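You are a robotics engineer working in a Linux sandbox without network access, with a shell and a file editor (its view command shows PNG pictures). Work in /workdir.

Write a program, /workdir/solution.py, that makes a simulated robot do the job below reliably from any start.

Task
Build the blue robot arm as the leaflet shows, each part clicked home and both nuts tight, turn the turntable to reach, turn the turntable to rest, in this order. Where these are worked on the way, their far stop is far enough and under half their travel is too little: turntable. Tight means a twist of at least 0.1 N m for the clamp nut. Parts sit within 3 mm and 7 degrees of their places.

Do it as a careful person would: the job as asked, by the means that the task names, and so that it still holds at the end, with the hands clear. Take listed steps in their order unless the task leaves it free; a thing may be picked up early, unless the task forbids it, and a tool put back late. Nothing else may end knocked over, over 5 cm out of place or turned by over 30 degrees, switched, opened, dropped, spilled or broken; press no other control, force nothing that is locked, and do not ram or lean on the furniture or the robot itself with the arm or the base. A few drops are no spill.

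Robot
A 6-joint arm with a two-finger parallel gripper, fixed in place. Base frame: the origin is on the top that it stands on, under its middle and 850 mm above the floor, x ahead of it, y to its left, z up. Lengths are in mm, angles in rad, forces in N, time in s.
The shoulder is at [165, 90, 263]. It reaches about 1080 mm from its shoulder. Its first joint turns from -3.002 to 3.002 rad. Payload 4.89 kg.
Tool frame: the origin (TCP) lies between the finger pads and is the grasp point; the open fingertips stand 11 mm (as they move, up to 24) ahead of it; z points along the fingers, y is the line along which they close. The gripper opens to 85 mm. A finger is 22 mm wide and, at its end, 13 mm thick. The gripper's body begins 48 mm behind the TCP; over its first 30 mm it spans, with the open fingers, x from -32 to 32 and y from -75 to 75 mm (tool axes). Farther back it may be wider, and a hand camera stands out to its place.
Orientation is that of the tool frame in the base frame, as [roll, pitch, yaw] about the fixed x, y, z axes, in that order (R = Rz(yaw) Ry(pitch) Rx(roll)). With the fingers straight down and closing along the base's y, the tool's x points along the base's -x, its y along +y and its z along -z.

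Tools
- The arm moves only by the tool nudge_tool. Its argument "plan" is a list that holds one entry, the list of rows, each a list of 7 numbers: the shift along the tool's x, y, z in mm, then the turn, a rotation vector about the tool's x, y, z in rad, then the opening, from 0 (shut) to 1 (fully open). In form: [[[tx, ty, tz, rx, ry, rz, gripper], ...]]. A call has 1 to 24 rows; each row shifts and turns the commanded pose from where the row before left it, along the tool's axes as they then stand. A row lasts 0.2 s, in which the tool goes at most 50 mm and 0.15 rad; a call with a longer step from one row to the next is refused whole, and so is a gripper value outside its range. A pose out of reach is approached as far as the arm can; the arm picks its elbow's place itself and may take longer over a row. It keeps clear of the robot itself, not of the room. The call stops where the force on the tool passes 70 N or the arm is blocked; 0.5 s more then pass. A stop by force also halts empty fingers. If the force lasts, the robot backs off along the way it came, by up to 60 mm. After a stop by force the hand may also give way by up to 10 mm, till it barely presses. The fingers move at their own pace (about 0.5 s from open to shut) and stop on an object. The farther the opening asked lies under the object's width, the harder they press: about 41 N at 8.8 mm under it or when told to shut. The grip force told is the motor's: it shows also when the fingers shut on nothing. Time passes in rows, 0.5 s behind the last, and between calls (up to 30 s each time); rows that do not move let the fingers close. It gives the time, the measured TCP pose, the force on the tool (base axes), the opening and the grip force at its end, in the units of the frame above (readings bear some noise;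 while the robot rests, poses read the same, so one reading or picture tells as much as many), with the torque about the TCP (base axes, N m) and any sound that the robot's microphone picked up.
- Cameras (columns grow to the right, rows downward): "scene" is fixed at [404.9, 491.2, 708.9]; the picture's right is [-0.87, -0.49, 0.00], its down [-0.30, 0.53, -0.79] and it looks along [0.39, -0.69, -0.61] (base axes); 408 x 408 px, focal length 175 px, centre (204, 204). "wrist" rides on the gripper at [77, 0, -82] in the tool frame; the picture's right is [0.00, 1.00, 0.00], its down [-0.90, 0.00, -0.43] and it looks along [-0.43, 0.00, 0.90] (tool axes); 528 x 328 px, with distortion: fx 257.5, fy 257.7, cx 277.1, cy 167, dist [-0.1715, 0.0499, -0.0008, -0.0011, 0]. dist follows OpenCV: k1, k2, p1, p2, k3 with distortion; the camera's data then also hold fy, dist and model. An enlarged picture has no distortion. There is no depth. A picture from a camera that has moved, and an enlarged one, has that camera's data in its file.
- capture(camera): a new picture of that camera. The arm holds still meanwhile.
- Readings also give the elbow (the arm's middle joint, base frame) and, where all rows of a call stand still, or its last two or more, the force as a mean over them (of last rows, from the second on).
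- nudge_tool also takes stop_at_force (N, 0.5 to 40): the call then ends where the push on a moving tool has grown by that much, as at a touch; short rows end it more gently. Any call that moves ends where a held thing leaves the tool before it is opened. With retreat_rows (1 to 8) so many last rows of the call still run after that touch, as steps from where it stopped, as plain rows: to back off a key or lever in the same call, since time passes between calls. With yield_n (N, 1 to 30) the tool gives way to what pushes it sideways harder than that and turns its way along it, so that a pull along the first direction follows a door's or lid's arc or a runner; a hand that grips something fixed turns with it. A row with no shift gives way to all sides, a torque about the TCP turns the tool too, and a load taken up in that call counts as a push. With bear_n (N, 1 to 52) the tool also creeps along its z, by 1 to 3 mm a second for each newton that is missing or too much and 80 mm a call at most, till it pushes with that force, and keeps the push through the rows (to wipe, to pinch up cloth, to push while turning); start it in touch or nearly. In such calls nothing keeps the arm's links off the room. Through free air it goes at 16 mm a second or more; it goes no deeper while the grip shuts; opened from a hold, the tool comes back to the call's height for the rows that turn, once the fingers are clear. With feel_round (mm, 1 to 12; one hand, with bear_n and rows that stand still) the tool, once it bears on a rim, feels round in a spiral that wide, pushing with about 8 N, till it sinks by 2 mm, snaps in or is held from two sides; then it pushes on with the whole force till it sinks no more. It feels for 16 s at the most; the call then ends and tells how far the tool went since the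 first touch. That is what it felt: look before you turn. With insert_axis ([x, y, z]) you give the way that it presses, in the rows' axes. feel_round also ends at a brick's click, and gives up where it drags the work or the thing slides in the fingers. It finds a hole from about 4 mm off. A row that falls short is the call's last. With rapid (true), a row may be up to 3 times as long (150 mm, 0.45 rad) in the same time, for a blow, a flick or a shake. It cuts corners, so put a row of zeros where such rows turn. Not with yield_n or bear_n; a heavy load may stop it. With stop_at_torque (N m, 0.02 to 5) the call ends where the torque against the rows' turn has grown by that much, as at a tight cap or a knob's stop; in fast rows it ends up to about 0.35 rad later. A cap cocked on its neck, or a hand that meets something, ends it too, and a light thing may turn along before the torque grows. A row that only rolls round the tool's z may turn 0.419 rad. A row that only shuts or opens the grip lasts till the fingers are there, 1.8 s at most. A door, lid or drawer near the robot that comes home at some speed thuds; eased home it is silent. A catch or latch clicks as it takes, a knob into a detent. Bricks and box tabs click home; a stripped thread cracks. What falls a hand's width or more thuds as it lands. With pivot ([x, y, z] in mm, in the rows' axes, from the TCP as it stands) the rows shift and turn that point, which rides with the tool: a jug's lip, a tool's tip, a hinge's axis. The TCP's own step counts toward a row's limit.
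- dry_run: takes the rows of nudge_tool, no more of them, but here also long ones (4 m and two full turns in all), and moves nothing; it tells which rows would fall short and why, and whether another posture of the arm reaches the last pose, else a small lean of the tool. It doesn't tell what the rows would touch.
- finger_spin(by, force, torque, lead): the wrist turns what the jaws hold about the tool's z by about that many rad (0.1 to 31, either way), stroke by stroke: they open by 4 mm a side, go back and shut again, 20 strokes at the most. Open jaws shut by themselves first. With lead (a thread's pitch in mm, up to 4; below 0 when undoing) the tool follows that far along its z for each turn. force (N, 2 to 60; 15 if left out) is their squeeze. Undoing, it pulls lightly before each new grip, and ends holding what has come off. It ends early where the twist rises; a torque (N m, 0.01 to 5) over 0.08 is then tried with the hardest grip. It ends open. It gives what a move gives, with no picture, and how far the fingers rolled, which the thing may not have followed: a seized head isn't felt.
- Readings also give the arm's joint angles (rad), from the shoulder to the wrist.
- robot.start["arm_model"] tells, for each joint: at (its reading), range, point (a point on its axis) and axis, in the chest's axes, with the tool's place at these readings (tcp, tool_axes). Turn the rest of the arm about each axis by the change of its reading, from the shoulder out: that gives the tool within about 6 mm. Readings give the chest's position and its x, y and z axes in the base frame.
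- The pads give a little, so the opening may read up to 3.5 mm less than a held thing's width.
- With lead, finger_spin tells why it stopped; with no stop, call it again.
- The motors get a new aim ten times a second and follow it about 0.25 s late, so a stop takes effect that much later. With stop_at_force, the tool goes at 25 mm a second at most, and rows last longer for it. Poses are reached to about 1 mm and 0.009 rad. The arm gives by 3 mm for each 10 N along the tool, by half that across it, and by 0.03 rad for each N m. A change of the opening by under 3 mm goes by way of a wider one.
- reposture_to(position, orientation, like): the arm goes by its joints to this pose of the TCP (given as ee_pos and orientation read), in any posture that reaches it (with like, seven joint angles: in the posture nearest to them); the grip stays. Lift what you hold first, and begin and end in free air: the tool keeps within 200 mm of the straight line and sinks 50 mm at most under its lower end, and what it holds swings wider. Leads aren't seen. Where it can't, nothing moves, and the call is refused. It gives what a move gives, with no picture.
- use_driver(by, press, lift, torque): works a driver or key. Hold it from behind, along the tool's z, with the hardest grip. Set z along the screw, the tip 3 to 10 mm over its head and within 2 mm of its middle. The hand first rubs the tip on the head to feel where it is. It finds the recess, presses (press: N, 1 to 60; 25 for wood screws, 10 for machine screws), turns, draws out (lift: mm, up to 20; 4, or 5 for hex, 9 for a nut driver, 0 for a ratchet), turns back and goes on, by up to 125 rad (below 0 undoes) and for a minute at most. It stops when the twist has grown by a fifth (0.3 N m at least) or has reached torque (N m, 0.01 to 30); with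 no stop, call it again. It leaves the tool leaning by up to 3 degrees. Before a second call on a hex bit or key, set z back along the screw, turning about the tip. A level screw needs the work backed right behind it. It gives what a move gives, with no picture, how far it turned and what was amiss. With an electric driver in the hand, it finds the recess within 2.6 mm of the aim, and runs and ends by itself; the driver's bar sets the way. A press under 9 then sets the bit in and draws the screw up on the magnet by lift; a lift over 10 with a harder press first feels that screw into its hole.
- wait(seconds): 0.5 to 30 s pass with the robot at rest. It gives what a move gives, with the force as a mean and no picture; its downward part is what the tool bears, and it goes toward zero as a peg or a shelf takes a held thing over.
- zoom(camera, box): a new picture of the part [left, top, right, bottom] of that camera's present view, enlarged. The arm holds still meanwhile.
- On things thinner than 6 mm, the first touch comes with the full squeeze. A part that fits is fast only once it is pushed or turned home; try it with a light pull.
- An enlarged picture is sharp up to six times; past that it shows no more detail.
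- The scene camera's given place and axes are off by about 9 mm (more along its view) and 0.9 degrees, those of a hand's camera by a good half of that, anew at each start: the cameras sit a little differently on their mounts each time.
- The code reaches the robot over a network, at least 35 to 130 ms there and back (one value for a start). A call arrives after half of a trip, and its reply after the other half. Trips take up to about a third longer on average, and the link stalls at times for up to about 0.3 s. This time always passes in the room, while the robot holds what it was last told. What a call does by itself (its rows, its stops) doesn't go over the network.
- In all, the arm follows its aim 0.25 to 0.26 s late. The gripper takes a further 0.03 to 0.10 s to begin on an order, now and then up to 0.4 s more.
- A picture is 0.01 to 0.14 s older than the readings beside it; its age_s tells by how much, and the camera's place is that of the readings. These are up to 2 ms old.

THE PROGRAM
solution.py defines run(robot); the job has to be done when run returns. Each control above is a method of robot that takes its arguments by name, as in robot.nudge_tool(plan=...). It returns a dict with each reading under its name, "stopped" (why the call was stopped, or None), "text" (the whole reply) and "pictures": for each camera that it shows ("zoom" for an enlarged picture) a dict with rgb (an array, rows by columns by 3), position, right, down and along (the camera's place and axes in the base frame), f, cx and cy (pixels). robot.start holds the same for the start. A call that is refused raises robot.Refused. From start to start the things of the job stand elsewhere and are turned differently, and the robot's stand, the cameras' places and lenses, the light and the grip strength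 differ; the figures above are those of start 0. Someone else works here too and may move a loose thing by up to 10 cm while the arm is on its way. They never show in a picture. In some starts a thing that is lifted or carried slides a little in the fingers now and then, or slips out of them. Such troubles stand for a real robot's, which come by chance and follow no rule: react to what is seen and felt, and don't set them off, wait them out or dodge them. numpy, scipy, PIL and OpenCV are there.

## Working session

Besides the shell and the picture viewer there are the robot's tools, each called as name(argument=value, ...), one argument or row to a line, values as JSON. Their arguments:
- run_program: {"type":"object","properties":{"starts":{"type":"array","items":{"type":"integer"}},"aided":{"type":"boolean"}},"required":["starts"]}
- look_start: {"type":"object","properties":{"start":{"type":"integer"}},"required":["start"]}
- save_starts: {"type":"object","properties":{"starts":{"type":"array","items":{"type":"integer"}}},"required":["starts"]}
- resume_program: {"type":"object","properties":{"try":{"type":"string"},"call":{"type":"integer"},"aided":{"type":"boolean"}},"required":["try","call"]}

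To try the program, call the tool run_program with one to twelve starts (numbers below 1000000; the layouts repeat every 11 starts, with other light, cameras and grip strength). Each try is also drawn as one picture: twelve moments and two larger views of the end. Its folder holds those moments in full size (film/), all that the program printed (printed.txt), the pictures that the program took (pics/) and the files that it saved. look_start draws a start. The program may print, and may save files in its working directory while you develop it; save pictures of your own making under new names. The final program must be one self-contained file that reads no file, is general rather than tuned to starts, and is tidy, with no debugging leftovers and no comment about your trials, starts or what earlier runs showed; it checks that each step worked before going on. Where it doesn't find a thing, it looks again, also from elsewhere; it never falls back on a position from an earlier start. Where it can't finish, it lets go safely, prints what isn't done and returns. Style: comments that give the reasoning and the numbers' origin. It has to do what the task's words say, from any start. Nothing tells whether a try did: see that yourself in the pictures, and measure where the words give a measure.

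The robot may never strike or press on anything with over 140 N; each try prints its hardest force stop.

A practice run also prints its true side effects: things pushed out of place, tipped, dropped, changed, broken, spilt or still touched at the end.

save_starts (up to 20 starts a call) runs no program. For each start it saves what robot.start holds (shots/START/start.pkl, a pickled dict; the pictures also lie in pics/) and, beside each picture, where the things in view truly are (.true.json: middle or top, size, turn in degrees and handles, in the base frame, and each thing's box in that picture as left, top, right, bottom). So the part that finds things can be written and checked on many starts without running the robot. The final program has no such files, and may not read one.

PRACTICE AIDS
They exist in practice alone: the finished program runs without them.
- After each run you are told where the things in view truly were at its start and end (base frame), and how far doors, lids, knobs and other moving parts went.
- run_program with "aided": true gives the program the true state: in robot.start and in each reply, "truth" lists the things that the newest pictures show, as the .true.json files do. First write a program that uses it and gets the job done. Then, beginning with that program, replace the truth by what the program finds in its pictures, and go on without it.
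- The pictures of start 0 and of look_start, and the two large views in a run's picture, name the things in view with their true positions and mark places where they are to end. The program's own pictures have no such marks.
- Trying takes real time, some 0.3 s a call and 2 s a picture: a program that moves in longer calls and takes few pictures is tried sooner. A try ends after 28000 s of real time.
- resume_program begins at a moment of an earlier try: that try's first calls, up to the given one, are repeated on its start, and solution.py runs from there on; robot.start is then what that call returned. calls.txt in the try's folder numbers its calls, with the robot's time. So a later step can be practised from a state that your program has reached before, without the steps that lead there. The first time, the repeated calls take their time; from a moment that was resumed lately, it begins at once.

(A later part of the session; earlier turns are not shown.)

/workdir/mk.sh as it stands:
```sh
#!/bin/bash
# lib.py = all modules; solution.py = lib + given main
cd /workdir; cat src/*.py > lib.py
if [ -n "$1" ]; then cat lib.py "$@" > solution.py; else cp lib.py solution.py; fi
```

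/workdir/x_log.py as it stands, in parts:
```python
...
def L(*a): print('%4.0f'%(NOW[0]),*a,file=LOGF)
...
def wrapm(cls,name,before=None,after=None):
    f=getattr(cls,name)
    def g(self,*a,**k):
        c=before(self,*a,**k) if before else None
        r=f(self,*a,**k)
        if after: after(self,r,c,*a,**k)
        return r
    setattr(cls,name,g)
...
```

```bash
cd /workdir && cp solution.py solution_039_final.py && wc -l src/*.py && cat src/h_job.py
```

```text
   104 src/a_head.py
   121 src/b_solid.py
   365 src/c_vision.py
   238 src/d_kit.py
   208 src/e_arm.py
   307 src/f_bench.py
   546 src/g_plan.py
   653 src/h_job.py
  2542 total
# ---------------------------------------------------------------- the job

PITCH = 0.8                   # of the M5 studs
TIGHT_TWIST = 0.11            # N m; a nut is tight from 0.1 on


def insist(step, *arguments):
    """Takes a step, and up to twice more if it meets with a setback."""
    for _ in range(2):
        with contextlib.suppress(Setback):
            return step(*arguments)
    return step(*arguments)


class Job:
    def __init__(self, robot):
        self.arm, self.bench = Robot(robot), Bench()
        self.held = self.H = self.grip = None     # the held part, its pose in the tool's frame, the grasp's number
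        self.reached = self.rested = False
        self.knocks, self.doubts = 0, []

    # ------------------------------------------------------------ moving

    def check_hold(self):
        """A part that has left the fingers will first be sought right under them: in its seat, if that is there."""
        arm, part = self.arm, self.held
        if part and (arm.width < part.grasps.width[self.grip] - 5 or "left the tool" in (arm.stopped or "")):
            T, seat, self.held = arm.T @ self.H, self.bench.seat_of(part), None
            part.T = seat if np.linalg.norm((T - seat)[:2, 3]) < 15 else self.bench.laid(part, T[:3, :3], arm.T[:3, 3])
            raise Setback("it slipped out of the fingers")

    def course(self):
        """The ways open to the hand as it is now, with what it holds."""
        arm = self.arm
        bodies = [(np.eye(4), swept(round(arm.width)))] + ([(self.H, self.held.solid.boxes)] if self.held else [])
        return Course(Space(self.bench, [self.held], arm.T[:3, 3]), bodies)

    def travel(self, goal, opening=None):
        """Goes to a tool pose by a free way. An empty hand takes a narrower opening first, a wider one on arrival."""
        arm = self.arm
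        opening = arm.aim if self.held or opening is None else min(FULL, opening)
        if opening < arm.aim:
            arm.open(opening)
        stops = self.course().way(arm.T, goal)
        if stops is None:
            raise NoWay("no free way was found")
        for stop in stops:
            arrived = arm.move(stop)
            self.check_hold()
            if not arrived:
                self.knocks += "force" in arm.stopped
                if self.knocks > 2:
                    raise Stuck("the arm keeps meeting something that has not been seen")
                raise Blocked(f"the arm stopped on its way: {arm.stopped}")
        if opening > arm.aim:
            arm.open(opening)

    def visit(self, target, distance, rolls=(0,), acrosses=(0,), **wishes):
        """Brings the camera before a point; tells whether there is a free place for it and a way there."""
        T = Space(self.bench).stance(target, distance, rolls, acrosses, **wishes)
        if T is not None:
            with contextlib.suppress(NoWay):
                self.travel(T, FULL)
                return True
        return False

    # ------------------------------------------------------------ looking

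    def close_looks(self, target, size, distance=210):
        """Two views of a point along sight lines that lie well apart."""
        views, sight = [], None
        for _ in range(2):
            if any(self.visit(target, far, (0, 1.5, -1.5), (0, 0.45, -0.45), unlike=sight)
                   for far in (distance, 1.5 * distance)):
                views.append(self.arm.look(target, size))
                sight = target - views[-1].camera[:3, 3]
        if not views:
            raise Setback("the camera cannot be brought there")
        return views

    def find_base(self):
        """Finds the base by its blue turntable, from high over the bench ahead, then to either side."""
        arm = self.arm
        arm.move(within_reach(raised(arm.T, max(0, 400 - arm.T[2, 3]))))
        for bearing in (0, -0.5, 0.5, -1, 0):
            outward = level(bearing)
            arm.move(tool_pose(FIRST_AXIS + 520 * outward + 250 * Z, 0.45 * outward - Z, 0))
            sketch = Sketch(arm.look(FIRST_AXIS + 720 * outward - 263 * Z, 2000, balance=True), 2.5)
            spots = [sketch.rays_end(seed, DECK) for seed in sketch.blobs("blue", 6000)]
            spots = [spot for spot in spots if np.linalg.norm(spot - FIRST_AXIS) < 1200][:4]
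            T, support = max((spot_stand(arm.look(spot, 260, balance=True)) for spot in spots),
                             key=score_of, default=(None, 0))
            if support > FAIR:
                self.bench.set_stand(T, T)
                if self.calibrate():
                    return
        raise Stuck("the base was not found")

    def seek_base(self):
        """Finds the base anew when it is not as it was: someone may have moved it."""
        last = self.bench.base[:3, 3]
        if not any(self.visit(last, 520, (roll,)) and self.bench.spot_work(self.arm.look(last, 440))
                   for roll in (0, 1.5, -1.5)):
            raise Stuck("the base is no longer to be found")

    def look_at_work(self, point=(-60, 0, 120), size=300, distance=380):
        """Two views of a point in the turntable's frame, or else of the whole arm, in which the base and the
        turntable have been followed."""
        for _ in range(2):
            views = self.close_looks(apply(self.bench.turntable, point), size, distance)
            if self.bench.track(views, True, WIDELY) > FAIR:
                break
            self.seek_base()
        return views

    def calibrate(self):
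        """The camera sits up to a centimetre off its told place. Views of the base that differ in distance, in roll
        and in where it lies in the picture tell that from the base's own place."""
        target, views = self.bench.base[:3, 3] + 60 * Z, []
        for distance, roll, across in ((400, 0, 0), (270, 0, 0.55), (180, 0, 0),
                                       (270, 1.6, -0.5), (220, -1.6, 0), (270, -1.6, 0.5)):
            if self.visit(target, distance, (roll,), (across,)):
                views.append(self.arm.look(target, 140))
        if len(views) < 4:
            return False
        T, supports = calibrate(SOLIDS["stand"], self.bench.base, views)
        if sorted(supports)[1] < 0.8 * SURE:      # glare may spoil one view
            self.arm.mount[:] = np.eye(4)
            return False
        self.bench.set_stand(T, T)
        return True

    def bring_base_near(self):
        """The nuts are spun with the hand upright, which the arm can do to 915 mm from its first axis. A base that
        stands too far off for that is slid nearer by its servo cradle (48 mm wide), though less than 5 cm."""
        arm, bench = self.arm, self.bench
        first = bench.base[:3, 3]
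        inward = (FIRST_AXIS - first) * (1, 1, 0)
        way = min(44, np.linalg.norm(inward) - 845)
        if way < 20:
            return
        grips = [within_reach(bench.turntable @ pose((0, -3, 70.7 + fingertip(48)), axes(-Z, side * Y)))
                 for side in SIDES]
        grip = min(grips, key=lambda T: abs(roll_of(T) + 0.5))
        self.travel(within_reach(raised(grip, 35)), 48 + ROOM)
        if arm.move(grip, step=5, stop_at_force=6) or gap(arm.T, grip)[0] < 2:
            arm.open(0)
            start, goal = arm.T, shifted(arm.T, way * unit(inward))
            for _ in range(3):        # the arm gives by some mm under the 12 N that it takes
                if gap(arm.T, goal)[0] < 2 or not arm.move(goal, step=3, stop_at_force=30):
                    break
            moved = (arm.T[:3, 3] - start[:3, 3]) * (1, 1, 0)
            bench.set_stand(shifted(bench.base, moved), shifted(bench.turntable, moved))
        self.let_go(48 + ROOM)
        self.look_at_work(40 * Z, 200, 280)

    def find_board(self):
        """The parts lie on and round a plywood board before the base."""
        bench, views = self.bench, []
        for x in (-180, -420, 120):
            if self.visit(apply(bench.base, (x, -200, 0)), 620):
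                views.append(self.arm.look(apply(bench.base, (x, -200, 0)), 2000))
                score, T = bench.spot_board(views)
                if score > 0.6:
                    bench.board = T
                    return
        raise Stuck("the parts board was not found")

    def tiles(self, rings):
        """Overlapping views, 230 x 370 mm large: first of the board itself, then of what is round it."""
        bench, views = self.bench, []
        spots = [[(x, 0, 0) for x in range(-340, 341, 170)] + [(x, 0, 0.4) for x in range(255, -256, -170)],
                 [(x, y, 0) for y in (-190, 190) for x in range(-425, 426, 170)] + [(510, 0, 0), (-510, 0, 0)]]
        for x, y, across in itertools.chain(*spots[:rings]):
            target = apply(bench.board, (x, y, 0))
            if self.visit(target, 400, acrosses=(across,)):       # the tiles overlap, so one may be left out
                views.append(self.arm.look(target, 230))
        return views

    def survey(self, views):
        """Brings what is known of the loose parts up to date with these views."""
        bench = self.bench
        for part in bench.loose():
            if part.T is not None and any(view.inside(view.project(part.middle)[0], 25) for view in views):
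                T, support = bench.measure(part, part.T, views, (4, 2, 1.5))
                part.T = T if support > FAIR else None
        bench.search([part for part in bench.loose() if part.T is None], views)

    def look_round(self):
        """Looks over all the loose parts again, to find any that has been moved into the way."""
        self.survey(self.tiles(1))
        self.bench.felt.clear()

    def find_parts(self):
        views = self.tiles(1)
        self.bench.fit_board(views)
        self.survey(views)

    def locate(self, part):
        """Measures a part from close by. If it isn't where it was, it is sought round there, then farther and farther.

        In deep shade few edges show: a fair match will do if it comes up again at the same place, or if none is better.
        """
        bench, last, best = self.bench, None if part.T is None else part.middle, (None, FAIR, None)
        for rings in (None, 0, 1, 2, 2):
            if rings is not None:
                part.T = None
                if rings or last is not None:
                    self.survey(self.tiles(rings) if rings else self.close_looks(last * (1, 1, 0), 270, 330))
            if part.T is None:
                continue
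            seemed = part.middle
            views = self.close_looks(seemed, part.size)
            part.T, support = bench.examine(part, views)
            if support < PLAIN:
                T = part.T
                if bench.search([part], views, PLAIN)[part] > 1.1 * support:
                    T, support = bench.examine(part, views)
                part.T = T
            if support > (FAIR if rings == 0 and np.linalg.norm(part.middle - last) < 5 else 0.8 * SURE):
                return views if np.linalg.norm(part.middle - seemed) < 12 else self.locate(part)
            best = max(best, (part.T, support, views), key=score_of)
            if rings is not None:
                part.not_at.append(seemed)
        part.T, _, views = best
        if part.T is None:
            raise Stuck(f"the {part.name} was not found")
        part.not_at.clear()
        return views

    def regard(self, view):
        """Sees where the held part is between the pads.

        One picture tells little along its sight line. So a small shift is taken to lie across that line; a large one
        is a slide, which goes straight down, or a swing about the pads.
        """
        arm, solid = self.arm, self.held.solid
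        T, pads, close = arm.T @ self.H, apply(arm.T, Z * (fingertip(arm.width) - 4)), arm.T[:3, 1]
        sight, down = (pose(pads, axes(way - close * (way @ close), cross(close, way)))
                       for way in (pads - view.camera[:3, 3], -Z))
        P, support = fit(solid, T, [view], (1.5, 1), (), (1, 0.3, 0.15, 0.01, 0.015, 0.01), sight)
        shifted_far = gap(P, T, apply(inv(T), pads))[0] > 1.2
        if shifted_far or support < SURE:
            firsts = [shifted(about(pads, swing * close) @ T, far * down[:3, 2])
                      for far, swing in itertools.product((0, 4, 9), (0, -0.2, 0.2, -0.45, 0.45))]
            slid, other = max((fit(solid, T, [view], (4, 2, 1), (), (0.3, 0.3, 5, 0.01, 0.15, 0.01), down, first=first)
                               for first in firsts), key=score_of)
            if other > support + (-0.03 if shifted_far else 0.1):
                P, support = slid, other
        if support > 0.7 * FAIR:
            self.H = inv(arm.T) @ P

    def inspect(self):
        """Looks over all that has been built; what has come off counts as loose again. Tells whether all sits."""
        bench, shares = self.bench, {"base": 1.0, "turntable": 1.0}
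        built, split = [part for part in bench.parts if part.seated], bench.parts.index(bench.named("upper arm"))
        for group, low in ((bench.parts[:split], True), (bench.parts[split:], False)):
            parts = [part for part in group if part.seated]
            if not parts:
                continue
            corners = np.vstack([apply(inv(bench.turntable) @ part.T, part.solid.corners) for part in parts])
            middle, size = (corners.min(0) + corners.max(0)) / 2, 0.7 * np.linalg.norm(np.ptp(corners, axis=0)) + 30
            if low:
                views = self.look_at_work(middle, max(size, 160), 300)
            else:
                views = self.close_looks(apply(bench.turntable, middle), size, 300)
                bench.track(views, False, WIDELY)
            shares.update({part.name: bench.in_seat(part, views) for part in parts})
        # A part that shows well in its seat vouches for the one that carries it, which may be all but hidden by now.
        for part in reversed(built):
            if shares[part.name] > FAIR:
                shares[part.carrier] = 1.0
        for part in built:
            shares[part.name] = min(shares[part.name], shares.get(part.carrier, 0.0))
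            part.seated = shares[part.name] > FAINT
        return all(part.seated for part in built)

    # ------------------------------------------------------------ handling

    def take(self, part, step, views):
        """Grips a part as planned, after a last look from right before it."""
        arm, bench, grasps = self.arm, self.bench, part.grasps
        G, width = grasps.G[step.g], grasps.width[step.g]
        self.travel(drawn_back(step.T @ G, APPROACH), width + step.room)
        view = arm.look(part.middle, part.size)
        blockers = bench.things(but=[part])
        T, support = fit(part.solid, part.T, [view], (4, 2, 1.5), blockers, (4, 4, 0.05, 0.004, 0.004, 0.1))
        far, turned = gap(T, part.T, part.solid.centre)
< truncated lines 298-377 >
...ocked("something is in the way where it was to be put down")
        # A part that is to topple needs room to do so between the fingers.
        topples = all(angle(leaving[2, :3], (lying @ S)[2, :3]) > 0.2 for S in part.symmetries)
        wide = topples and Space(self.bench, [part], arm.T[:3, 3]).clearance(arm.T, swept(width, 40, APPROACH)) > 3
        self.let_go(width + (40 if wide else ROOM), 2 * APPROACH if topples else APPROACH)
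        part.T = lying

    def insert(self, planner):
        """Brings the held part over its seat, lines it up by one picture of both, and puts it home."""
        arm, bench, part = self.arm, self.bench, self.held
        way_round, width = inv(planner.seat) @ planner.at_seat(self.grip)[0], part.grasps.width[self.grip]
        base, sought = "only" if part.carrier == "base" else False, False

        def goal(height):
            return raised(bench.seat_of(part) @ way_round @ inv(self.H), height)

        for _ in range(4):
            self.travel(goal(part.depth + HOVER))
            aim = goal(0)
            view = arm.look(bench.seat_of(part)[:3, 3] + (part.depth + 10) * Z, max(110, part.size + 20))
            self.regard(view)
            seen = any(bench.track([view], base, reaches, [(part.solid, arm.T @ self.H)]) > FAIR
                       for reaches in (CLOSELY, WIDELY))
            # If the work doesn't show, it has been moved or the hand hides it: views from elsewhere do for both.
            sought = not seen and not sought
            if sought:
                self.look_at_work()
            slide = gap(self.H, inv(part.grasps.G[self.grip]))[0]
            if part.threaded and (np.hypot(*self.H[:2, 3]) > 1.3 or slide > 3.5):
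                raise Setback("it has slid too far in the fingers to be spun")
            if sought or np.any(np.greater(gap(aim, goal(0)), (3, 0.06))):
                if Space(bench, [part], goal(0)[:3, 3]).grip_cost(goal(0), width, TIGHT, part.depth + 3) == np.inf:
                    raise Setback("as it is held now, the fingers would be in the way")
                continue
            arm.settle(goal(part.depth + 3), self.H[:3, 3], (0.35, 0.006))
            self.check_hold()
            if self.screw_on() if part.threaded else (self.press_home() or (self.height() < 3 and self.is_fast())):
                return self.leave_seated(part)
            arm.move(raised(arm.T, part.depth + 6 - self.height()), step=3, stop_at_force=10)
            self.check_hold()
        raise Setback("it did not go into its seat")

    def height(self):
        """Of the held part's foot over its seat; one that is alike on both sides may be held either way up."""
        return min((self.arm.T @ self.H @ S)[2, 3] for S in self.held.symmetries) - self.bench.seat_of(self.held)[2, 3]

    def bear(self, force, **options):
        """Pushes straight down with this force."""
        self.arm.send([self.arm.T] * 3, bear_n=force, insert_axis=[float(v) for v in -self.arm.T[2, :3]], **options)
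        self.check_hold()

    def press_home(self):
        """Lowers the held part to a touch, then feels it in and pushes till it clicks. Tells whether it is home."""
        arm, bench, part = self.arm, self.bench, self.held
        overhang = np.linalg.norm((bench.seat_of(part) - bench.turntable)[:2, 3]) > 60 and part.carrier != "base"
        arm.has_heard("snap")
        touched = not arm.move(raised(arm.T, -self.height() - 5), step=1.5 if overhang else 2.5, stop_at_force=4)
        self.check_hold()
        # Out on the forearm, more than 12 N could tip the base, which weighs little more than that.
        for force in (6, 9, 12) if overhang else (10, 15, 22):
            if arm.has_heard("snap") or (not part.clicks and touched and self.height() < 2.5):
                return True
            if not touched or self.height() < -6:
                return False
            self.bear(force, feel_round=2)
        return arm.has_heard("snap") or (not part.clicks and self.height() < 2.5)

    def screw_on(self):
        """Sets the held nut on its stud and screws it tight; tells whether it found the stud."""
        arm = self.arm
        # The thread takes it 4.4 mm over the bar; on the stud's end it would stand 6.2 mm over it.
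        touched = not arm.move(raised(arm.T, 1.5 - self.height()), step=1.5, stop_at_force=3)
        self.check_hold()
        if touched and self.height() > 5.6:
            self.bear(5, feel_round=2)
        if touched:
            self.tighten()
        return touched

    def tighten(self):
        """Spins the held nut down its stud, clockwise from above, then turns it on with the hardest grip."""
        arm, nut, width = self.arm, self.held, self.held.grasps.width[self.grip]
        seated = pose(self.bench.seat_of(nut)[:3, 3] + nut.grasps.G[self.grip][2, 3] * Z, arm.T[:3, :3])
        nut.T, self.held = arm.T @ self.H, None       # from here on the fingers keep letting go of it

        def spin(by, force, torque):
            text = arm.call("finger_spin", by=by, force=force, torque=torque, lead=PITCH)["text"]
            arm.aim = width + 8                       # as the call leaves the fingers
            if "nothing" in text:
                self.let_go(width + ROOM)
                raise Setback("it fell off its stud")
            # The tool follows the thread even while the pads slip on the nut, and may creep aside.
            arm.move(raised(seated, max(0, arm.T[2, 3] - seated[2, 3])))
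            return "rose to the torque" in text

        def stands_twist():
            arm.open(0)
            arm.send([arm.T @ pose(turn=0.025 * k * Z) for k in range(1, 25)], stop_at_torque=TIGHT_TWIST)
            stood = "torque" in (arm.stopped or "")
            arm.open(width + 8)
            return stood

        # It runs freely for 6 turns, of which a call makes 2 or 3. On the bar the twist grows by 0.1 N m in 0.15 rad.
        # The pads slip at 0.006 N m for each newton of grip, so a weak grip gets it tight but never feels 0.2 N m.
        down = 0
        for _ in range(8):
            if spin(31, 15, 0.06):
                down += 1
                spin(6, 60, 0.2)
                if stands_twist():
                    return
                if down == 3:
                    self.doubts.append(f"the {nut.name} is down, but the pads slip on it under {TIGHT_TWIST} N m")
                    return
        self.let_go(width + ROOM)
        raise Setback("it did not come down its stud")

    # ------------------------------------------------------------ building

    def plan(self, part, straight=True):
        """A planner and its first step for a part; the step is None if there is no way."""
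        planner = Planner(self.bench, part)
        steps = (planner.first_step(straight, twist) for twist in (0, 0.35, -0.35, 0.7, -0.7))
        return planner, next(filter(None, steps), None)

    def handle(self, part, straight=True):
        """Takes a part one step on: into its seat, if that is allowed and can be done in one go."""
        views = self.locate(part)
        planner, step = self.plan(part, straight)
        if step is None:
            return self.make_room(part, planner)
        try:
            self.take(part, step, views)
            if self.held and step.straight:
                self.insert(planner)
            elif self.held:
                self.park(planner)
        except Setback as setback:
            if not isinstance(setback, Moved):
                part.grasps.spurn(step.g)
            raise

    def make_room(self, part, planner):
        """For a part that cannot be gripped where it lies: moves the loose part that is in the way, or else pushes
        the part itself into the open."""
        arm, bench = self.arm, self.bench
        skin = apply(part.T, part.solid.skin[::9])
        distance = {other: other.solid.distance(apply(inv(other.T), skin)).min()
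                    for other in bench.loose() if other is not part and other.T is not None}
        near = sorted((other for other in distance if distance[other] < 40), key=distance.get)
        shove = None if near and Planner(bench, part, gone=near).first_step() else planner.shove()
        if shove is None:
            for other in near:
                if self.plan(other, False)[1]:
                    return self.handle(other, False)
            shove = planner.shove()
        if shove is None:
            raise Blocked("no grip on it was found")
        push, start, opening = shove
        self.travel(drawn_back(start, APPROACH), opening)
        if arm.move(start, step=4, stop_at_force=4):
            arm.move(shifted(start, push + 4 * unit(push)), step=4, stop_at_force=5)
            part.T = bench.tipped(part, shifted(part.T, (arm.T - start)[:3, 3] - 4 * unit(push)))
        arm.move(shifted(arm.T, -2 * unit(push)), drawn_back(arm.T, APPROACH), step=8)

    def next_part(self):
        """The part to handle next and whether it is to go into its seat. Before the arm rises and reaches out over
        the bench, the parts that would then be hard to get at are moved."""
        part, *later = self.bench.loose()
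        if part.name == "upper arm":
            for other in later:
                if other.T is not None and not other.cleared and apply(inv(self.bench.base), other.middle)[1] > -150:
                    other.cleared = True
                    gone = later[:later.index(other)] + [part]
                    step = Planner(self.bench, other, self.bench.to_come(other), gone).first_step()
                    if step is None or step.cost > AGAIN + 4:
                        return other, False
        return part, True

    def recover(self):
        """After a setback: gets the hand empty and free."""
        arm, part = self.arm, self.held
        if part:
            with contextlib.suppress(Setback):
                self.park(Planner(self.bench, part))
            if self.held:
                self.put_aside()
        if arm.aim == 0:
            arm.open(min(FULL, arm.width + TIGHT))

    def put_aside(self):
        """Sets the held part down as it hangs from the upright hand on the emptiest spot of the board, or, if there is
        no free way there, right where it is."""
        arm, part = self.arm, self.held
        with contextlib.suppress(Setback, Stuck):
            self.travel(within_reach(tool_pose(Space(self.bench, [part]).spots(part)[0] + 150 * Z, -Z, roll_of(arm.T))))
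        if self.held:
            corners = apply(arm.T @ self.H, part.solid.corners)
            arm.move(raised(arm.T, (self.bench.ground(corners) - corners[:, 2]).max() - 3), step=4, stop_at_force=3)
            self.let_go(arm.width + TIGHT)

    def build(self):
        """Puts the parts in, in order. The work is looked over at the end, and whenever a part is heard to pop off."""
        tries = collections.Counter()
        while self.bench.loose() or not insist(self.inspect):
            part, straight = self.next_part()
            tries[part] += 1
            if tries[part] > 14:
                raise Stuck(f"the {part.name} could not be put in")
            try:
                self.handle(part, straight)
            except Setback as setback:
                print(f"{part.name}: {setback}")
                self.recover()
                if isinstance(setback, Blocked):
                    insist(self.look_round)
            if self.arm.has_heard("pop"):
                insist(self.inspect)

    # ------------------------------------------------------------ the turntable

    def astride(self, turned, lean, side):
        """The tool pose with the fingers on either side of the forearm's beam, 12 mm down, at this turntable angle."""
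        bench = self.bench
        beam = bench.base @ pose(turn=turned * Z) @ inv(bench.turntable) @ bench.named("forearm").T
        z = unit(np.tan(lean) * unit((bench.base[:3, 3] - FIRST_AXIS) * (1, 1, 0)) - Z)
        return pose(apply(beam, (-56, 0, 10)) - z * fingertip(22), axes(z, side * beam[:3, 0]))

    def turn_to(self, goal):
        """Leads the built arm round to one of its stops between loose fingers, which put no twist on its joints."""
        arm, bench = self.arm, self.bench
        start, way = bench.turned, 1 if goal else -1
        for lean, side in itertools.product(np.arange(0, 0.6, 0.1), SIDES):
            poses = [self.astride(turned, lean, side) for turned in np.linspace(-0.25, REACH + 0.25, 14)]
            if (all(links(T) is not None and links(drawn_back(T, APPROACH)) is not None for T in poses)
                    and abs(np.diff([roll_of(T) for T in poses])).max() < 1):
                break
        else:
            raise Stuck("the forearm cannot be reached all the way round")
        self.travel(drawn_back(self.astride(start, lean, side), APPROACH), 22)
        if arm.move(self.astride(start, lean, side), step=3, stop_at_force=4):
            # The beam lags the fingers by about 0.07 rad. The last stretch goes at 3 mm a second, for a gentle touch.
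            near = goal - way * 0.08
            if way * (near - start) > 0:
                angles = np.linspace(start, near, 2 + int(abs(near - start) / 0.04))
                arm.follow([self.astride(a, lean, side) for a in angles], stop_at_force=7)
            else:
                near = start
            if not arm.stopped:
                angles = np.arange(near, goal + way * 0.2, way * 0.007)
                arm.follow([self.astride(a, lean, side) for a in angles], stop_at_force=4)
            arm.move(self.astride(goal, lean, side), step=2)
            bench.set_stand(bench.base, bench.base @ pose(turn=goal * Z))
        arm.move(drawn_back(arm.T, APPROACH), step=8)
        self.look_at_work()
        return abs(bench.turned - goal) < 0.05

    def do(self):
        self.find_base()
        self.bring_base_near()
        insist(self.find_board)
        insist(self.find_parts)
        self.build()
        self.reached = any(insist(self.turn_to, REACH) for _ in range(3))
        self.rested = any(insist(self.turn_to, 0) for _ in range(3))

    def finish(self):
        """Leaves the hand empty, open and clear of the work, and tells what is not done."""
        with contextlib.suppress(Setback, Stuck):
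            if self.held:
                self.put_aside()
            if self.bench.base is not None:
                self.visit(apply(self.bench.base, (-220, -220, 0)), 420)
        undone = ([f"the {part.name} is not in" for part in self.bench.loose()] + self.doubts
                  + ["the turntable was not turned to REACH"] * (not self.reached)
                  + ["the turntable was not turned back to REST"] * (not self.rested))
        print(f"Not done: {'; '.join(undone)}." if undone else "The arm is built, and was turned to REACH and to REST.")


def run(robot):
    job = Job(robot)
    try:
        job.do()
    except (Stuck, Setback) as trouble:
        print(f"Giving up: {trouble}.")
    job.finish()
```

```bash
cd /workdir && cat x_log.py
```

```text
# ======== dev logging
import time,pickle,os,traceback
np.set_printoptions(suppress=True,precision=1,linewidth=250)
LOGF=open('log.txt','w',buffering=1); T00=time.time(); JOB=[None]; NV=[0]; NOW=[0]; DRIFT=[0]; GF=[0]
def L(*a): print('%4.0f'%(NOW[0]),*a,file=LOGF)
def show(T): return '%s%s'%(T[:3,3],Rotation.from_matrix(T[:3,:3]).as_euler('xyz',degrees=True))
def wrapm(cls,name,before=None,after=None):
    f=getattr(cls,name)
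    def g(self,*a,**k):
        c=before(self,*a,**k) if before else None
        r=f(self,*a,**k)
        if after: after(self,r,c,*a,**k)
        return r
    setattr(cls,name,g)
def overlay(view,items,tag):
    im=(255*np.clip(view.rgb[...,::-1]*.85,0,1)**.6).astype(np.uint8).copy()
    for solid,T in items:
        e=Edges(solid,T,view,1,[i for i in items if i[0] is not solid],500)
        if len(e.points):
            for p,s in zip(view.project(apply(T,e.points))[0],e.support(T)): cv2.circle(im,tuple(int(k) for k in p*16),12,(0,255,255) if s>.3 else (255,0,255),-1,cv2.LINE_AA,4)
    NV[0]+=1; cv2.putText(im,'%d %s'%(NV[0],tag),(3,14),0,.5,(0,0,255),1); cv2.imwrite('o%03d.jpg'%NV[0],im); return 'o%d'%NV[0]
STD=('time','ee_pos','orientation','wrist_force','ft_torque','width','grasp_force','joint angles','elbow',"joints allow a turn about the tool's z of",'chest position','chest axes')
def a_call(s,r,c,name,**k):
    extra=[l[:110].replace('the force on the tool changed by as much as was asked','force').split('; the commanded')[0] for l in r['text'].split('\n') if l.split(':')[0] not in STD and l and not l.startswith('mean force')]
    j=JOB[0]; NOW[0]=r['time']; GF[0]=r['grasp_force']
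    if name=='wait': DRIFT[0]=gap(c,s.T)[0]
    if extra or 'bear_n' in k:
        L('    ',name[:6],{a:b for a,b in k.items() if a in('bear_n','stop_at_force')},('h=%.1f'%j.height() if j.held else s.T[:3,3]),'F',s.force,'w%.1f'%s.width,extra)
wrapm(Robot,'call',before=lambda s,*a,**k:s.T,after=a_call)
wrapm(Job,'calibrate',after=lambda s,r,c,*a:L('calibrated',r,show(s.bench.base),s.arm.mount[:3,3],rotvec(s.arm.mount)*1000))
wrapm(Job,'handle',before=lambda s,p,straight=True:L('==',p.name,'' if straight else 'ASIDE','rt %.0f cpu %.0f'%(time.time()-T00,time.process_time())))
wrapm(Bench,'search',after=lambda s,r,c,parts,views,*a:L('  search',len(views),{p.name[:9]:round(float(v),2) for p,v in r.items()}))
wrapm(Bench,'examine',before=lambda s,p,v:p.T,after=lambda s,r,c,p,v:L('  examine %.2f'%r[1],show(r[0]),'moved %.1f %.2f'%gap(c,r[0],p.solid.centre),[overlay(w,[(p.solid,r[0])],p.name) for w in v]))
wrapm(Bench,'track',before=lambda s,*a,**k:s.turntable,after=lambda s,r,c,v,*a,**k:L('  track %.2f'%r,show(inv(c)@s.turntable),'angle %.1f'%np.degrees(s.turned),[overlay(w,list(zip(s.built(),(s.base,s.turntable)))+([(JOB[0].held.solid,JOB[0].arm.T@JOB[0].H)] if JOB[0].held else []),'track') for w in v]))
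def a_sits(s,r,c,p,v,*a):
    seat=s.seat_of(p); bl=s.things(but=[p]); T,sup=fit(p.solid,seat,v,(2,1),bl,(.5,.5,.1,.01,.01,.01)); F,o=fit(p.solid,seat,v,(5,2.5,1),bl,(2,2,3,.1,.1,.1))
    L('  sits',p.name,r>=FAIR,'%.2f %.2f'%(sup,o),show(inv(seat)@F),[overlay(w,[(p.solid,T)],'sits') for w in v] if r<FAINT or len(v)==1 else '')
wrapm(Bench,'in_seat',after=a_sits)
def b_take(s,p,st,v):
    gr=p.grasps; G=gr.G[st.g]; T=st.T@G; w=gr.width[st.g]
    L('  take w%.1f+%d tip%s dir%s lean %.0f roll %.1f cost %.1f'%(w,st.room,apply(G,Z*fingertip(w)).round(0),G[:3,2]+0,np.degrees(angle(T[:3,2],-Z)),roll_of(T),st.cost),'seat' if st.straight else 'PARK','twist %.2f'%st.twist if st.twist else '')
wrapm(Job,'take',before=b_take,after=lambda s,r,c,p,st,v:L('  holds w%.1f %.0fN'%(s.arm.width,GF[0]),show(s.H@p.grasps.G[st.g])))
def a_regard(s,r,c,view):
    p=s.held; sup=lambda H:borne_out([Edges(p.solid,s.arm.T@H,view,1,(),400)],s.arm.T@H)
    pads=pose(Z*(fingertip(s.arm.width)-4)); D=inv(pads)@s.H@inv(c)@pads
    L('  regard %.2f %.2f drift %.1f'%(sup(c),sup(s.H),DRIFT[0]),show(D),'SLIP' if max(np.divide(gap(D,np.eye(4)),(1.5,.06)))>1 else '')
wrapm(Job,'regard',before=lambda s,v:s.H,after=a_regard)
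wrapm(Planner,'parking',after=lambda s,r,c,g,H:L('  parking',*([show(T) for T in r] if r else ['NONE'])))
wrapm(Planner,'shove',after=lambda s,r,c:L('  shove',r and (show(r[1]),r[0],r[2])))
wrapm(Job,'seek_base',before=lambda s:s.bench.base,after=lambda s,r,c:L('  SOUGHT BASE',show(inv(c)@s.bench.base)))
wrapm(Job,'is_fast',after=lambda s,r,c:r and L('  FAST'))
wrapm(Job,'press_home',after=lambda s,r,c:L('  home',r,show(inv(s.bench.seat_of(s.held))@s.arm.T@s.H)))
wrapm(Job,'turn_to',after=lambda s,r,c,g:L('turned',r,'%.1f'%np.degrees(s.bench.turned)))
def dump(j,name): pickle.dump(dict(base=j.bench.base,turntable=j.bench.turntable,board=j.bench.board,parts=[(p.T,p.seated) for p in j.bench.parts],T=j.arm.T,H=j.H,held=j.held and j.held.name,width=j.arm.width),open(name,'wb'))
_init=Setback.__init__
def _si(s,*a): _init(s,*a); L('  SETBACK',*a); dump(JOB[0],'state%04d.pkl'%NOW[0])
Setback.__init__=_si
def run(robot):
    job=JOB[0]=Job(robot)
    try: job.do()
    except (Stuck,Setback,robot.Refused) as t: print('Giving up',t); L('GIVING UP',traceback.format_exc())
    except Exception: print('CRASH',traceback.format_exc()[-600:]); L('CRASH',traceback.format_exc()); return
    job.finish(); L('END rt %.0f cpu %.0f'%(time.time()-T00,time.process_time()))
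```

```bash
cd /workdir && sed -n 296,380p src/h_job.py; sed -n 95,208p src/e_arm.py; for s in 91 93 94 95; do echo == $s; grep -E "^ *[0-9]+ (==|  home)" runs/038_start$s/log.txt | awk '/==/{n=$3" "$4} /home/{print n, $0}' | grep -E "upper|elbow|forearm|plate" ; done
```

```text
        if arm.move(goal, step=4, stop_at_force=6) and gap(arm.T, goal)[0] > 0.7:
            arm.move(goal, stop_at_force=6)
        if gap(arm.T, goal)[0] > 2.5:
            arm.move(drawn_back(goal, APPROACH), step=10)
            part.balked.append(goal[:3, 1])
            raise Blocked("the fingers met something on their way to it")
        arm.open(0)
        if not -4.5 < arm.width - width < 3:
            shut = arm.width
            self.let_go(width + step.room)
            part.balked.append(goal[:3, 1])
            raise Blocked(f"the fingers shut to {shut:.0f} mm on it, not to {width:.0f}")
        part.balked.clear()
        # The pads centre and align the part; only its place between them is left as it was.
        off = inv(arm.T) @ goal
        self.held, self.grip, self.H = part, step.g, pose(off[:3, 3] * (1, 0, 1), rotvec(off) * Y) @ inv(G)
        if step.twist:
            self.let_go(width + ROOM)
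        elif self.is_fast():
            if part.threaded:
                self.tighten()
            self.leave_seated(part)
        else:
            arm.move(*self.course().lift_off(arm.T), step=12)
            self.check_hold()

    def is_fast(self):
        """Tries a held part that stands in its seat with a light pull: it may have clicked unheard."""
        arm, part, start = self.arm, self.held, self.arm.T
        off = apply(arm.T @ self.H, part.solid.centre) - apply(self.bench.seat_of(part), part.solid.centre)
        if np.hypot(*off[:2]) > 5 or not -10 < off[2] < part.depth:
            return False
        # The arm gives by 3 mm under the 10 N that would lift the base.
        came = arm.move(raised(start, 7), step=1, stop_at_force=5)
        self.check_hold()
        if not came:
            arm.move(start)
        return not came

    def leave_seated(self, part):
        """Lets go of a part that is home, and sees that it stays there."""
        self.let_go(part.grasps.width[self.grip] + TIGHT)
        part.T, part.seated = self.bench.seat_of(part), True
        if self.bench.in_seat(part, [self.arm.look(part.middle, part.size)]) < FAIR and not self.inspect():
            raise Setback("it is not seen in its seat")

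    def let_go(self, opening, back=APPROACH):
        arm = self.arm
        if self.held:
            self.held.T, self.held = arm.T @ self.H, None
        arm.open(min(FULL, opening))
        arm.move(within_reach(drawn_back(arm.T, back)), step=8)

    def park(self, planner):
        """Puts the held part down on the board."""
        arm, part, width = self.arm, self.held, self.held.grasps.width[self.grip]
        for _ in range(3):
            H, place = self.H, planner.parking(self.grip, self.H)
            if place is None:
                raise Blocked("there is no room to put it down")
            leaving, lying = place
            self.travel(raised(leaving @ inv(H), 20))
            self.regard(arm.look(apply(arm.T @ H, part.solid.centre), part.size))
            if np.all(np.less(gap(H, self.H, part.solid.centre), (2, 0.08))):
                break
        stands = apply(leaving, part.solid.corners)[:, 2].min() < BOARD[2] + 0.1       # else it has to fall a few mm
        above = arm.T
        arm.move(raised(above, -24 if stands else -20), step=2.5, stop_at_force=3)
        self.check_hold()
        if gap(above, arm.T)[0] < 12:         # the board is 20 mm down, and no unseen slide makes up 8 of them
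            self.bench.felt.append(apply(leaving, part.solid.centre))
            arm.move(raised(above, 15), step=8)
            raise Blocked("something is in the way where it was to be put down")
        # A part that is to topple needs room to do so between the fingers.
        topples = all(angle(leaving[2, :3], (lying @ S)[2, :3]) > 0.2 for S in part.symmetries)
        wide = topples and Space(self.bench, [part], arm.T[:3, 3]).clearance(arm.T, swept(width, 40, APPROACH)) > 3
        self.let_go(width + (40 if wide else ROOM), 2 * APPROACH if topples else APPROACH)
        part.T = lying

    def insert(self, planner):
        """Brings the held part over its seat, lines it up by one picture of both, and puts it home."""
        arm, bench, part = self.arm, self.bench, self.held
        way_round, width = inv(planner.seat) @ planner.at_seat(self.grip)[0], part.grasps.width[self.grip]
        base, sought = "only" if part.carrier == "base" else False, False

    """A step did not work out, and may be tried anew; the message says what was seen or felt."""


class Blocked(Setback):
    """Something is in the way, or is thought to be: a loose part may have been moved since it was last seen."""


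class NoWay(Blocked):
    """No free way to a pose has been found."""


class Moved(Setback):
    """A part is not where it was a moment ago."""


class Stuck(Exception):
    """The job cannot be finished; the message says why."""


class Robot:
    """The robot's calls, in terms of poses."""

    def __init__(self, robot):
        self.robot = robot
        self.aim = FULL                   # the opening that is asked for
        self.mount = np.eye(4)            # the camera's true pose in its told one
        self.white = np.full(3, 200.0)    # how the white bench reads in the hand's camera
        self.heard = []
        self.note(robot.start)
        self.lens = robot.start["pictures"]["wrist"]

    def note(self, reply):
        self.T = pose(reply["ee_pos"], Rotation.from_euler("xyz", reply["orientation"]).as_matrix())
        self.width = reply["width"]
        self.force = np.array(reply["wrist_force"], float)
        self.torque = np.array(reply["ft_torque"], float)
        self.stopped = reply["stopped"] or ("out of reach" if "out of reach" in reply["text"] else None)
        return reply

    def ask(self, name, **arguments):
        """Makes one of the robot's calls, and keeps the sounds that its reply tells of."""
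        try:
            reply = getattr(self.robot, name)(**arguments)
        except self.robot.Refused as refusal:
            raise Setback(f"a call was refused ({refusal})") from refusal
        self.heard += [line for line in reply["text"].splitlines() if line.startswith("heard")]
        return reply

    def has_heard(self, sound):
        """Whether this sound has come since it was last asked for."""
        came = any(sound in line for line in self.heard)
        self.heard = [line.replace(sound, "") for line in self.heard]
        return came

    def call(self, name, **arguments):
        return self.note(self.ask(name, **arguments))

    def send(self, poses, **options):
        """One call whose rows go through these tool poses."""
        rows, last = [], self.T
        for T in poses:
            step = inv(last) @ T
            rows.append([*map(float, step[:3, 3]), *map(float, rotvec(step)), float(np.clip(self.aim / FULL, 0, 1))])
            last = T
        return self.call("nudge_tool", plan=[rows], **options)

    def follow(self, poses, **options):
        """Goes through the poses; tells whether it got to the end without a stop."""
        for i in range(0, len(poses), 24):
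            self.send(poses[i:i + 24], **options)
            if self.stopped:
                return False
        return True

    def move(self, *goals, step=45.0, turn=0.13, **options):
        poses = []
        for A, B in zip((self.T,) + goals, goals):
            poses += between(A, B, step, turn)
        return self.follow(poses, **options)

    def settle(self, goal, point=(0, 0, 0), within=(0.3, 0.004)):
        """A pose is reached to about 1 mm only, but it is read to 0.1 mm: corrects till this point is on it."""
        for _ in range(5):
            if np.all(np.less(gap(self.T, goal, point), within)):
                break
            if not self.move(goal):
                break
        return gap(self.T, goal, point)

    def open(self, width):
        self.aim = width
        self.send([self.T])

    def look(self, point, size, balance=False):
        """An enlarged picture about size mm high with this point in its middle, as far as the camera sees it."""
        lens = self.lens
        self.call("wait", seconds=0.5)        # a picture is older than the pose told with it, so the arm must be still
        local = apply(inv(self.T @ CAMERA @ self.mount), point)
        flat = local[:2] / local[2]
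        r2 = min(flat @ flat, 1.5)
        distortion = 1 + lens["dist"][0] * r2 + lens["dist"][1] * r2 ** 2
        middle = np.array([lens["cx"], lens["cy"]]) + lens["f"] * flat * distortion
        whole = np.array(lens["rgb"].shape[1::-1], float)
        half = whole / 2 * np.clip(size * lens["f"] / local[2] / whole[1], 1 / 6, 1)
        middle = np.clip(middle, half, whole - half)
        corners = [float(v) for v in (*(middle - half), *(middle + half))]
        picture = self.ask("zoom", camera="wrist", box=corners)["pictures"]["zoom"]
        if balance:
            self.white = white_of(picture["rgb"])
        view = View(picture, self.mount, self.white)
        view.hand = hand_solid(self.width), self.T
        return view


== 91
upper arm  870   home True [ 0.4 -0.5 -1. ][ 0.  -0.3 -0.1]
elbow servo  913   home True [-0.2 -0.1  0.2][-0.2 -0.1 -0. ]
forearm rt 1018   home True [ 0.9  0.1 -0.4][-0.2 -0.2 -0. ]
claw plate 1115   home True [-0.3 -0.1 -0.6][-0.1  0.3 -0.1]
== 93
upper arm  918   home True [ 0.1 -0.5  0.3][ 0.1 -0.1 -0.2]
elbow servo  961   home True [-0.3  0.  -0.2][-0.1  0.  -0.1]
forearm rt 1071   home True [-0.3 -0.   0.1][-0.4 -0.1  0. ]
claw plate 1124   home True [-0.  -0.   0.3][-0.   0.3  0.4]
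== 94
upper arm  886   home True [ 0.1 -0.1 -0.9][ 0.  -0.1  0.2]
elbow servo  935   home True [-0.4 -0.1  0.1][-0.1  0.1  0.2]
forearm rt 1052   home True [ 0.1  0.2 -0.8][-0.  -0.2 -0.2]
claw plate 1103   home True [-0.3 -0.2 -0.6][-0.1  0.1 -0.1]
== 95
upper arm  823   home True [ 0.  -0.6 -0.5][-0.2  0.1 -0.3]
elbow servo  870   home True [-0.5  0.4 -0.1][-0.6  0.2  0.4]
forearm rt 1018   home True [-0.2  0.7 -0.2][ 0.5 -0.1 -0.1]
claw plate 1062   home True [ 0.4 -0.2 -0.4][-0.1  0.1 -0.3]
```

```bash
cd /workdir && cat > x_truth.py <<'EOF'


# ======== dev: logs the truth, does not use it
TRUTH={}
def a_ask(s,r,c,name,**k):
    t=r.get('truth')
    if t:
        if isinstance(t,dict):
            t=[x for v in t.values() for x in (v if isinstance(v,list) else []) if isinstance(x,dict)]
        seen={}
        for x in t:
            if 'name' in x and 'centre' in x:
                n=x['name']
                if n in('robot arm base','turntable','shoulder servo','upper arm','elbow servo','forearm','claw plate') or n=='claw finger':
                    seen.setdefault(n,[]).append((tuple(x['centre']),x.get('yaw',x.get('now')),x.get('tilt')))
        ch={n:v for n,v in seen.items() if TRUTH.get(n)!=v and (n in('robot arm base','turntable') or max(a[0][2] for a in v)>80)}
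        TRUTH.update(seen)
        if ch: L('  TRUTH',' | '.join('%s %s'%(n[:7],' '.join('%g,%g,%g y%s t%s'%(*a[0],a[1],a[2]) for a in v)) for n,v in ch.items()))
wrapm(Robot,'ask',after=a_ask)
wrapm(Job,'turn_to',before=lambda s,g:L('TURN to',g))
EOF
./mk.sh x_log.py x_truth.py && python3 -c "import solution" && rm -f log.txt
```

```text
(no output)
```

run_program(
  starts=[104,107,110,111],
  aided=true,
)

```text
start 104: the program ran to its end; ended at 1401 s after 741 calls; force stops 0; side effects: none; picture: runs/040_start104/film.png
truly, at the start (base frame, mm): robot arm base middle [885.0, 205.0, 31.0], turned 0.0 degrees; clamp bar middle [1030.0, 37.0, 4.0], turned 98.0 degrees; control board middle [896.0, 52.0, 18.0], turned 88.0 degrees; battery pack middle [927.0, -17.0, 19.0], turned 38.0 degrees; shoulder servo middle [574.0, 106.0, 25.0], turned 32.0 degrees; clamp nut middle [482.0, 123.0, 7.0], turned 177.0 degrees; upper arm middle [670.0, 117.0, 23.0], turned -54.0 degrees; elbow servo middle [700.0, -16.0, 26.0], turned -65.0 degrees; servo clip middle [447.0, 41.0, 13.0], turned -170.0 degrees; forearm middle [697.0, -97.0, 20.0], turned 175.0 degrees; claw plate middle [793.0, 76.0, 19.0], turned 163.0 degrees; claw servo middle [807.0, -4.0, 23.0], turned -46.0 degrees; claw finger middle [525.0, -13.0, 14.0], turned -70.0 degrees; claw finger middle [805.0, -52.0, 14.0], turned 0.0 degrees; turntable middle [869.0, 208.0, 68.0], turned to 0.0 degrees (shut 0.0, open 120.0); robot arm leaflet middle [657.0, 402.0, 133.0], turned 0.0 degrees
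truly, at the end (base frame, mm): robot arm base middle [884.0, 205.0, 31.0], turned 0.0 degrees; clamp bar middle [869.0, 221.0, 93.0], turned 180.0 degrees; control board middle [967.0, 183.0, 26.0], turned 0.0 degrees; battery pack middle [966.0, 237.0, 22.0], turned 0.0 degrees; shoulder servo middle [868.0, 207.0, 88.0], turned 0.0 degrees; clamp nut middle [902.0, 221.0, 104.0], turned 29.0 degrees; clamp nut middle [834.0, 221.0, 104.0], turned -177.0 degrees; upper arm middle [848.0, 198.0, 145.0], turned 0.0 degrees; elbow servo middle [846.0, 193.0, 209.0], turned 0.0 degrees; servo clip middle [846.0, 207.0, 199.0], turned -1.0 degrees; forearm middle [788.0, 175.0, 228.0], turned 0.0 degrees; claw plate middle [711.0, 176.0, 242.0], turned 0.0 degrees; claw servo middle [711.0, 176.0, 251.0], turned 0.0 degrees; claw finger middle [659.0, 193.0, 242.0], turned -1.0 degrees; claw finger middle [659.0, 159.0, 242.0], turned -1.0 degrees; turntable middle [868.0, 209.0, 68.0], turned to 0.0 degrees (shut 0.0, open 120.0)
truly, parts that move: turntable turns from 0 (shut) to 120 (open) degrees: 0 at the start, 0 to 120 on the way, 0 at the end; servo angle dial turns from -90 (shut) to 90 (open) degrees: -0 at the start, -0 to -0 on the way, -0 at the end
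clamp bar: the fingers shut to 0 mm on it, not to 16
The arm is built, and was turned to REACH and to REST.

start 107: the program ran to its end; ended at 1472 s after 794 calls; force stops 0; side effects: none; picture: runs/040_start107/film.png
truly, at the start (base frame, mm): robot arm base middle [885.0, 205.0, 31.0], turned 0.0 degrees; clamp bar middle [562.0, -51.0, 12.0], turned -64.0 degrees; control board middle [877.0, 53.0, 18.0], turned 63.0 degrees; battery pack middle [962.0, 33.0, 15.0], turned 16.0 degrees; shoulder servo middle [575.0, 131.0, 19.0], turned 166.0 degrees; clamp nut middle [726.0, 52.0, 15.0], turned 46.0 degrees; clamp nut middle [995.0, 100.0, 7.0], turned -125.0 degrees; upper arm middle [685.0, 97.0, 27.0], turned -71.0 degrees; elbow servo middle [460.0, 131.0, 18.0], turned 163.0 degrees; servo clip middle [876.0, -69.0, 17.0], turned -112.0 degrees; forearm middle [429.0, -34.0, 20.0], turned -138.0 degrees; claw plate middle [1075.0, 20.0, 11.0], turned 25.0 degrees; claw servo middle [796.0, 93.0, 23.0], turned 43.0 degrees; claw finger middle [713.0, -58.0, 14.0], turned 0.0 degrees; claw finger middle [822.0, -67.0, 14.0], turned -114.0 degrees; turntable middle [869.0, 208.0, 68.0], turned to 0.0 degrees (shut 0.0, open 120.0)
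truly, at the end (base frame, mm): robot arm base middle [884.0, 205.0, 31.0], turned 0.0 degrees; clamp bar middle [869.0, 220.0, 93.0], turned 0.0 degrees; control board middle [967.0, 183.0, 26.0], turned 0.0 degrees; battery pack middle [966.0, 237.0, 21.0], turned 0.0 degrees; shoulder servo middle [868.0, 207.0, 88.0], turned 0.0 degrees; clamp nut middle [834.0, 221.0, 104.0], turned 27.0 degrees; clamp nut middle [902.0, 221.0, 104.0], turned 121.0 degrees; upper arm middle [849.0, 198.0, 145.0], turned 0.0 degrees; elbow servo middle [846.0, 193.0, 209.0], turned 0.0 degrees; servo clip middle [846.0, 207.0, 199.0], turned -1.0 degrees; forearm middle [788.0, 176.0, 228.0], turned 0.0 degrees; claw plate middle [711.0, 176.0, 242.0], turned 0.0 degrees; claw servo middle [711.0, 176.0, 251.0], turned -1.0 degrees; claw finger middle [659.0, 194.0, 242.0], turned -1.0 degrees; claw finger middle [659.0, 160.0, 242.0], turned -1.0 degrees; turntable middle [868.0, 208.0, 68.0], turned to 0.0 degrees (shut 0.0, open 120.0)
truly, parts that move: turntable turns from 0 (shut) to 120 (open) degrees: 0 at the start, 0 to 120 on the way, 0 at the end
elbow servo: it slipped out of the fingers
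forearm: it slipped out of the fingers
blue claw finger: it slipped out of the fingers
The arm is built, and was turned to REACH and to REST.

start 110: the program ran to its end; ended at 1329 s after 677 calls; force stops 0; side effects: none; picture: runs/040_start110/film.png
truly, at the start (base frame, mm): robot arm base middle [885.0, 205.0, 31.0], turned 0.0 degrees; clamp bar middle [700.0, 71.0, 12.0], turned -3.0 degrees; control board middle [996.0, 20.0, 10.0], turned -62.0 degrees; battery pack middle [919.0, -79.0, 19.0], turned 81.0 degrees; shoulder servo middle [604.0, 106.0, 24.0], turned -144.0 degrees; clamp nut middle [1074.0, -26.0, 7.0], turned -64.0 degrees; clamp nut middle [541.0, 5.0, 15.0], turned 59.0 degrees; upper arm middle [486.0, 73.0, 25.0], turned 153.0 degrees; elbow servo middle [601.0, -9.0, 26.0], turned -5.0 degrees; servo clip middle [467.0, -48.0, 17.0], turned 9.0 degrees; forearm middle [661.0, -100.0, 20.0], turned 179.0 degrees; claw plate middle [812.0, 56.0, 19.0], turned 3.0 degrees; claw servo middle [707.0, 113.0, 15.0], turned -156.0 degrees; claw finger middle [809.0, -78.0, 14.0], turned 131.0 degrees; claw finger middle [744.0, -17.0, 14.0], turned -4.0 degrees; turntable middle [869.0, 208.0, 68.0], turned to 0.0 degrees (shut 0.0, open 120.0)
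truly, at the end (base frame, mm): robot arm base middle [884.0, 205.0, 31.0], turned 0.0 degrees; clamp bar middle [869.0, 221.0, 93.0], turned 0.0 degrees; control board middle [967.0, 184.0, 26.0], turned 0.0 degrees; battery pack middle [966.0, 238.0, 21.0], turned 0.0 degrees; shoulder servo middle [868.0, 207.0, 88.0], turned 0.0 degrees; clamp nut middle [902.0, 221.0, 104.0], turned -161.0 degrees; clamp nut middle [834.0, 221.0, 104.0], turned 42.0 degrees; upper arm middle [848.0, 198.0, 145.0], turned 0.0 degrees; elbow servo middle [846.0, 193.0, 209.0], turned 0.0 degrees; servo clip middle [846.0, 207.0, 199.0], turned 180.0 degrees; forearm middle [788.0, 176.0, 228.0], turned -1.0 degrees; claw plate middle [711.0, 177.0, 242.0], turned -1.0 degrees; claw servo middle [711.0, 177.0, 251.0], turned -1.0 degrees; claw finger middle [659.0, 195.0, 242.0], turned -1.0 degrees; claw finger middle [659.0, 160.0, 242.0], turned 0.0 degrees; turntable middle [868.0, 209.0, 68.0], turned to 0.0 degrees (shut 0.0, open 120.0)
truly, parts that move: turntable turns from 0 (shut) to 120 (open) degrees: 0 at the start, 0 to 120 on the way, 0 at the end
The arm is built, and was turned to REACH and to REST.

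start 111: the program ran to its end; ended at 1559 s after 816 calls; force stops 0; side effects: none; picture: runs/040_start111/film.png
truly, at the start (base frame, mm): robot arm base middle [771.0, -481.0, 31.0], turned -45.0 degrees; clamp bar middle [785.0, -751.0, 4.0], turned -66.0 degrees; control board middle [737.0, -609.0, 10.0], turned 165.0 degrees; battery pack middle [565.0, -559.0, 19.0], turned 1.0 degrees; shoulder servo middle [486.0, -330.0, 24.0], turned -15.0 degrees; clamp nut middle [645.0, -616.0, 15.0], turned 176.0 degrees; clamp nut middle [482.0, -534.0, 15.0], turned 172.0 degrees; upper arm middle [317.0, -308.0, 19.0], turned -70.0 degrees; elbow servo middle [363.0, -204.0, 18.0], turned 167.0 degrees; servo clip middle [268.0, -263.0, 13.0], turned -83.0 degrees; forearm middle [380.0, -513.0, 26.0], turned 157.0 degrees; claw plate middle [563.0, -437.0, 19.0], turned 170.0 degrees; claw servo middle [473.0, -621.0, 15.0], turned -166.0 degrees; claw finger middle [359.0, -365.0, 14.0], turned 122.0 degrees; claw finger middle [605.0, -666.0, 14.0], turned -110.0 degrees; turntable middle [762.0, -467.0, 68.0], turned to 0.0 degrees (shut 0.0, open 120.0)
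truly, at the end (base frame, mm): robot arm base middle [771.0, -480.0, 31.0], turned -45.0 degrees; clamp bar middle [770.0, -457.0, 93.0], turned -45.0 degrees; control board middle [814.0, -554.0, 26.0], turned -44.0 degrees; battery pack middle [851.0, -515.0, 21.0], turned -45.0 degrees; shoulder servo middle [760.0, -468.0, 88.0], turned -45.0 degrees; clamp nut middle [746.0, -433.0, 104.0], turned -175.0 degrees; clamp nut middle [795.0, -481.0, 104.0], turned 165.0 degrees; upper arm middle [740.0, -460.0, 145.0], turned -45.0 degrees; elbow servo middle [735.0, -462.0, 209.0], turned -46.0 degrees; servo clip middle [745.0, -452.0, 199.0], turned -46.0 degrees; forearm middle [682.0, -433.0, 228.0], turned -45.0 degrees; claw plate middle [628.0, -378.0, 242.0], turned -46.0 degrees; claw servo middle [628.0, -378.0, 251.0], turned -45.0 degrees; claw finger middle [604.0, -328.0, 242.0], turned -47.0 degrees; claw finger middle [579.0, -352.0, 242.0], turned -46.0 degrees; turntable middle [761.0, -467.0, 68.0], turned to 0.0 degrees (shut 0.0, open 120.0)
truly, parts that move: turntable turns from 0 (shut) to 120 (open) degrees: 0 at the start, 0 to 120 on the way, 0 at the end
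elbow servo: it slipped out of the fingers
The arm is built, and was turned to REACH and to REST.
```

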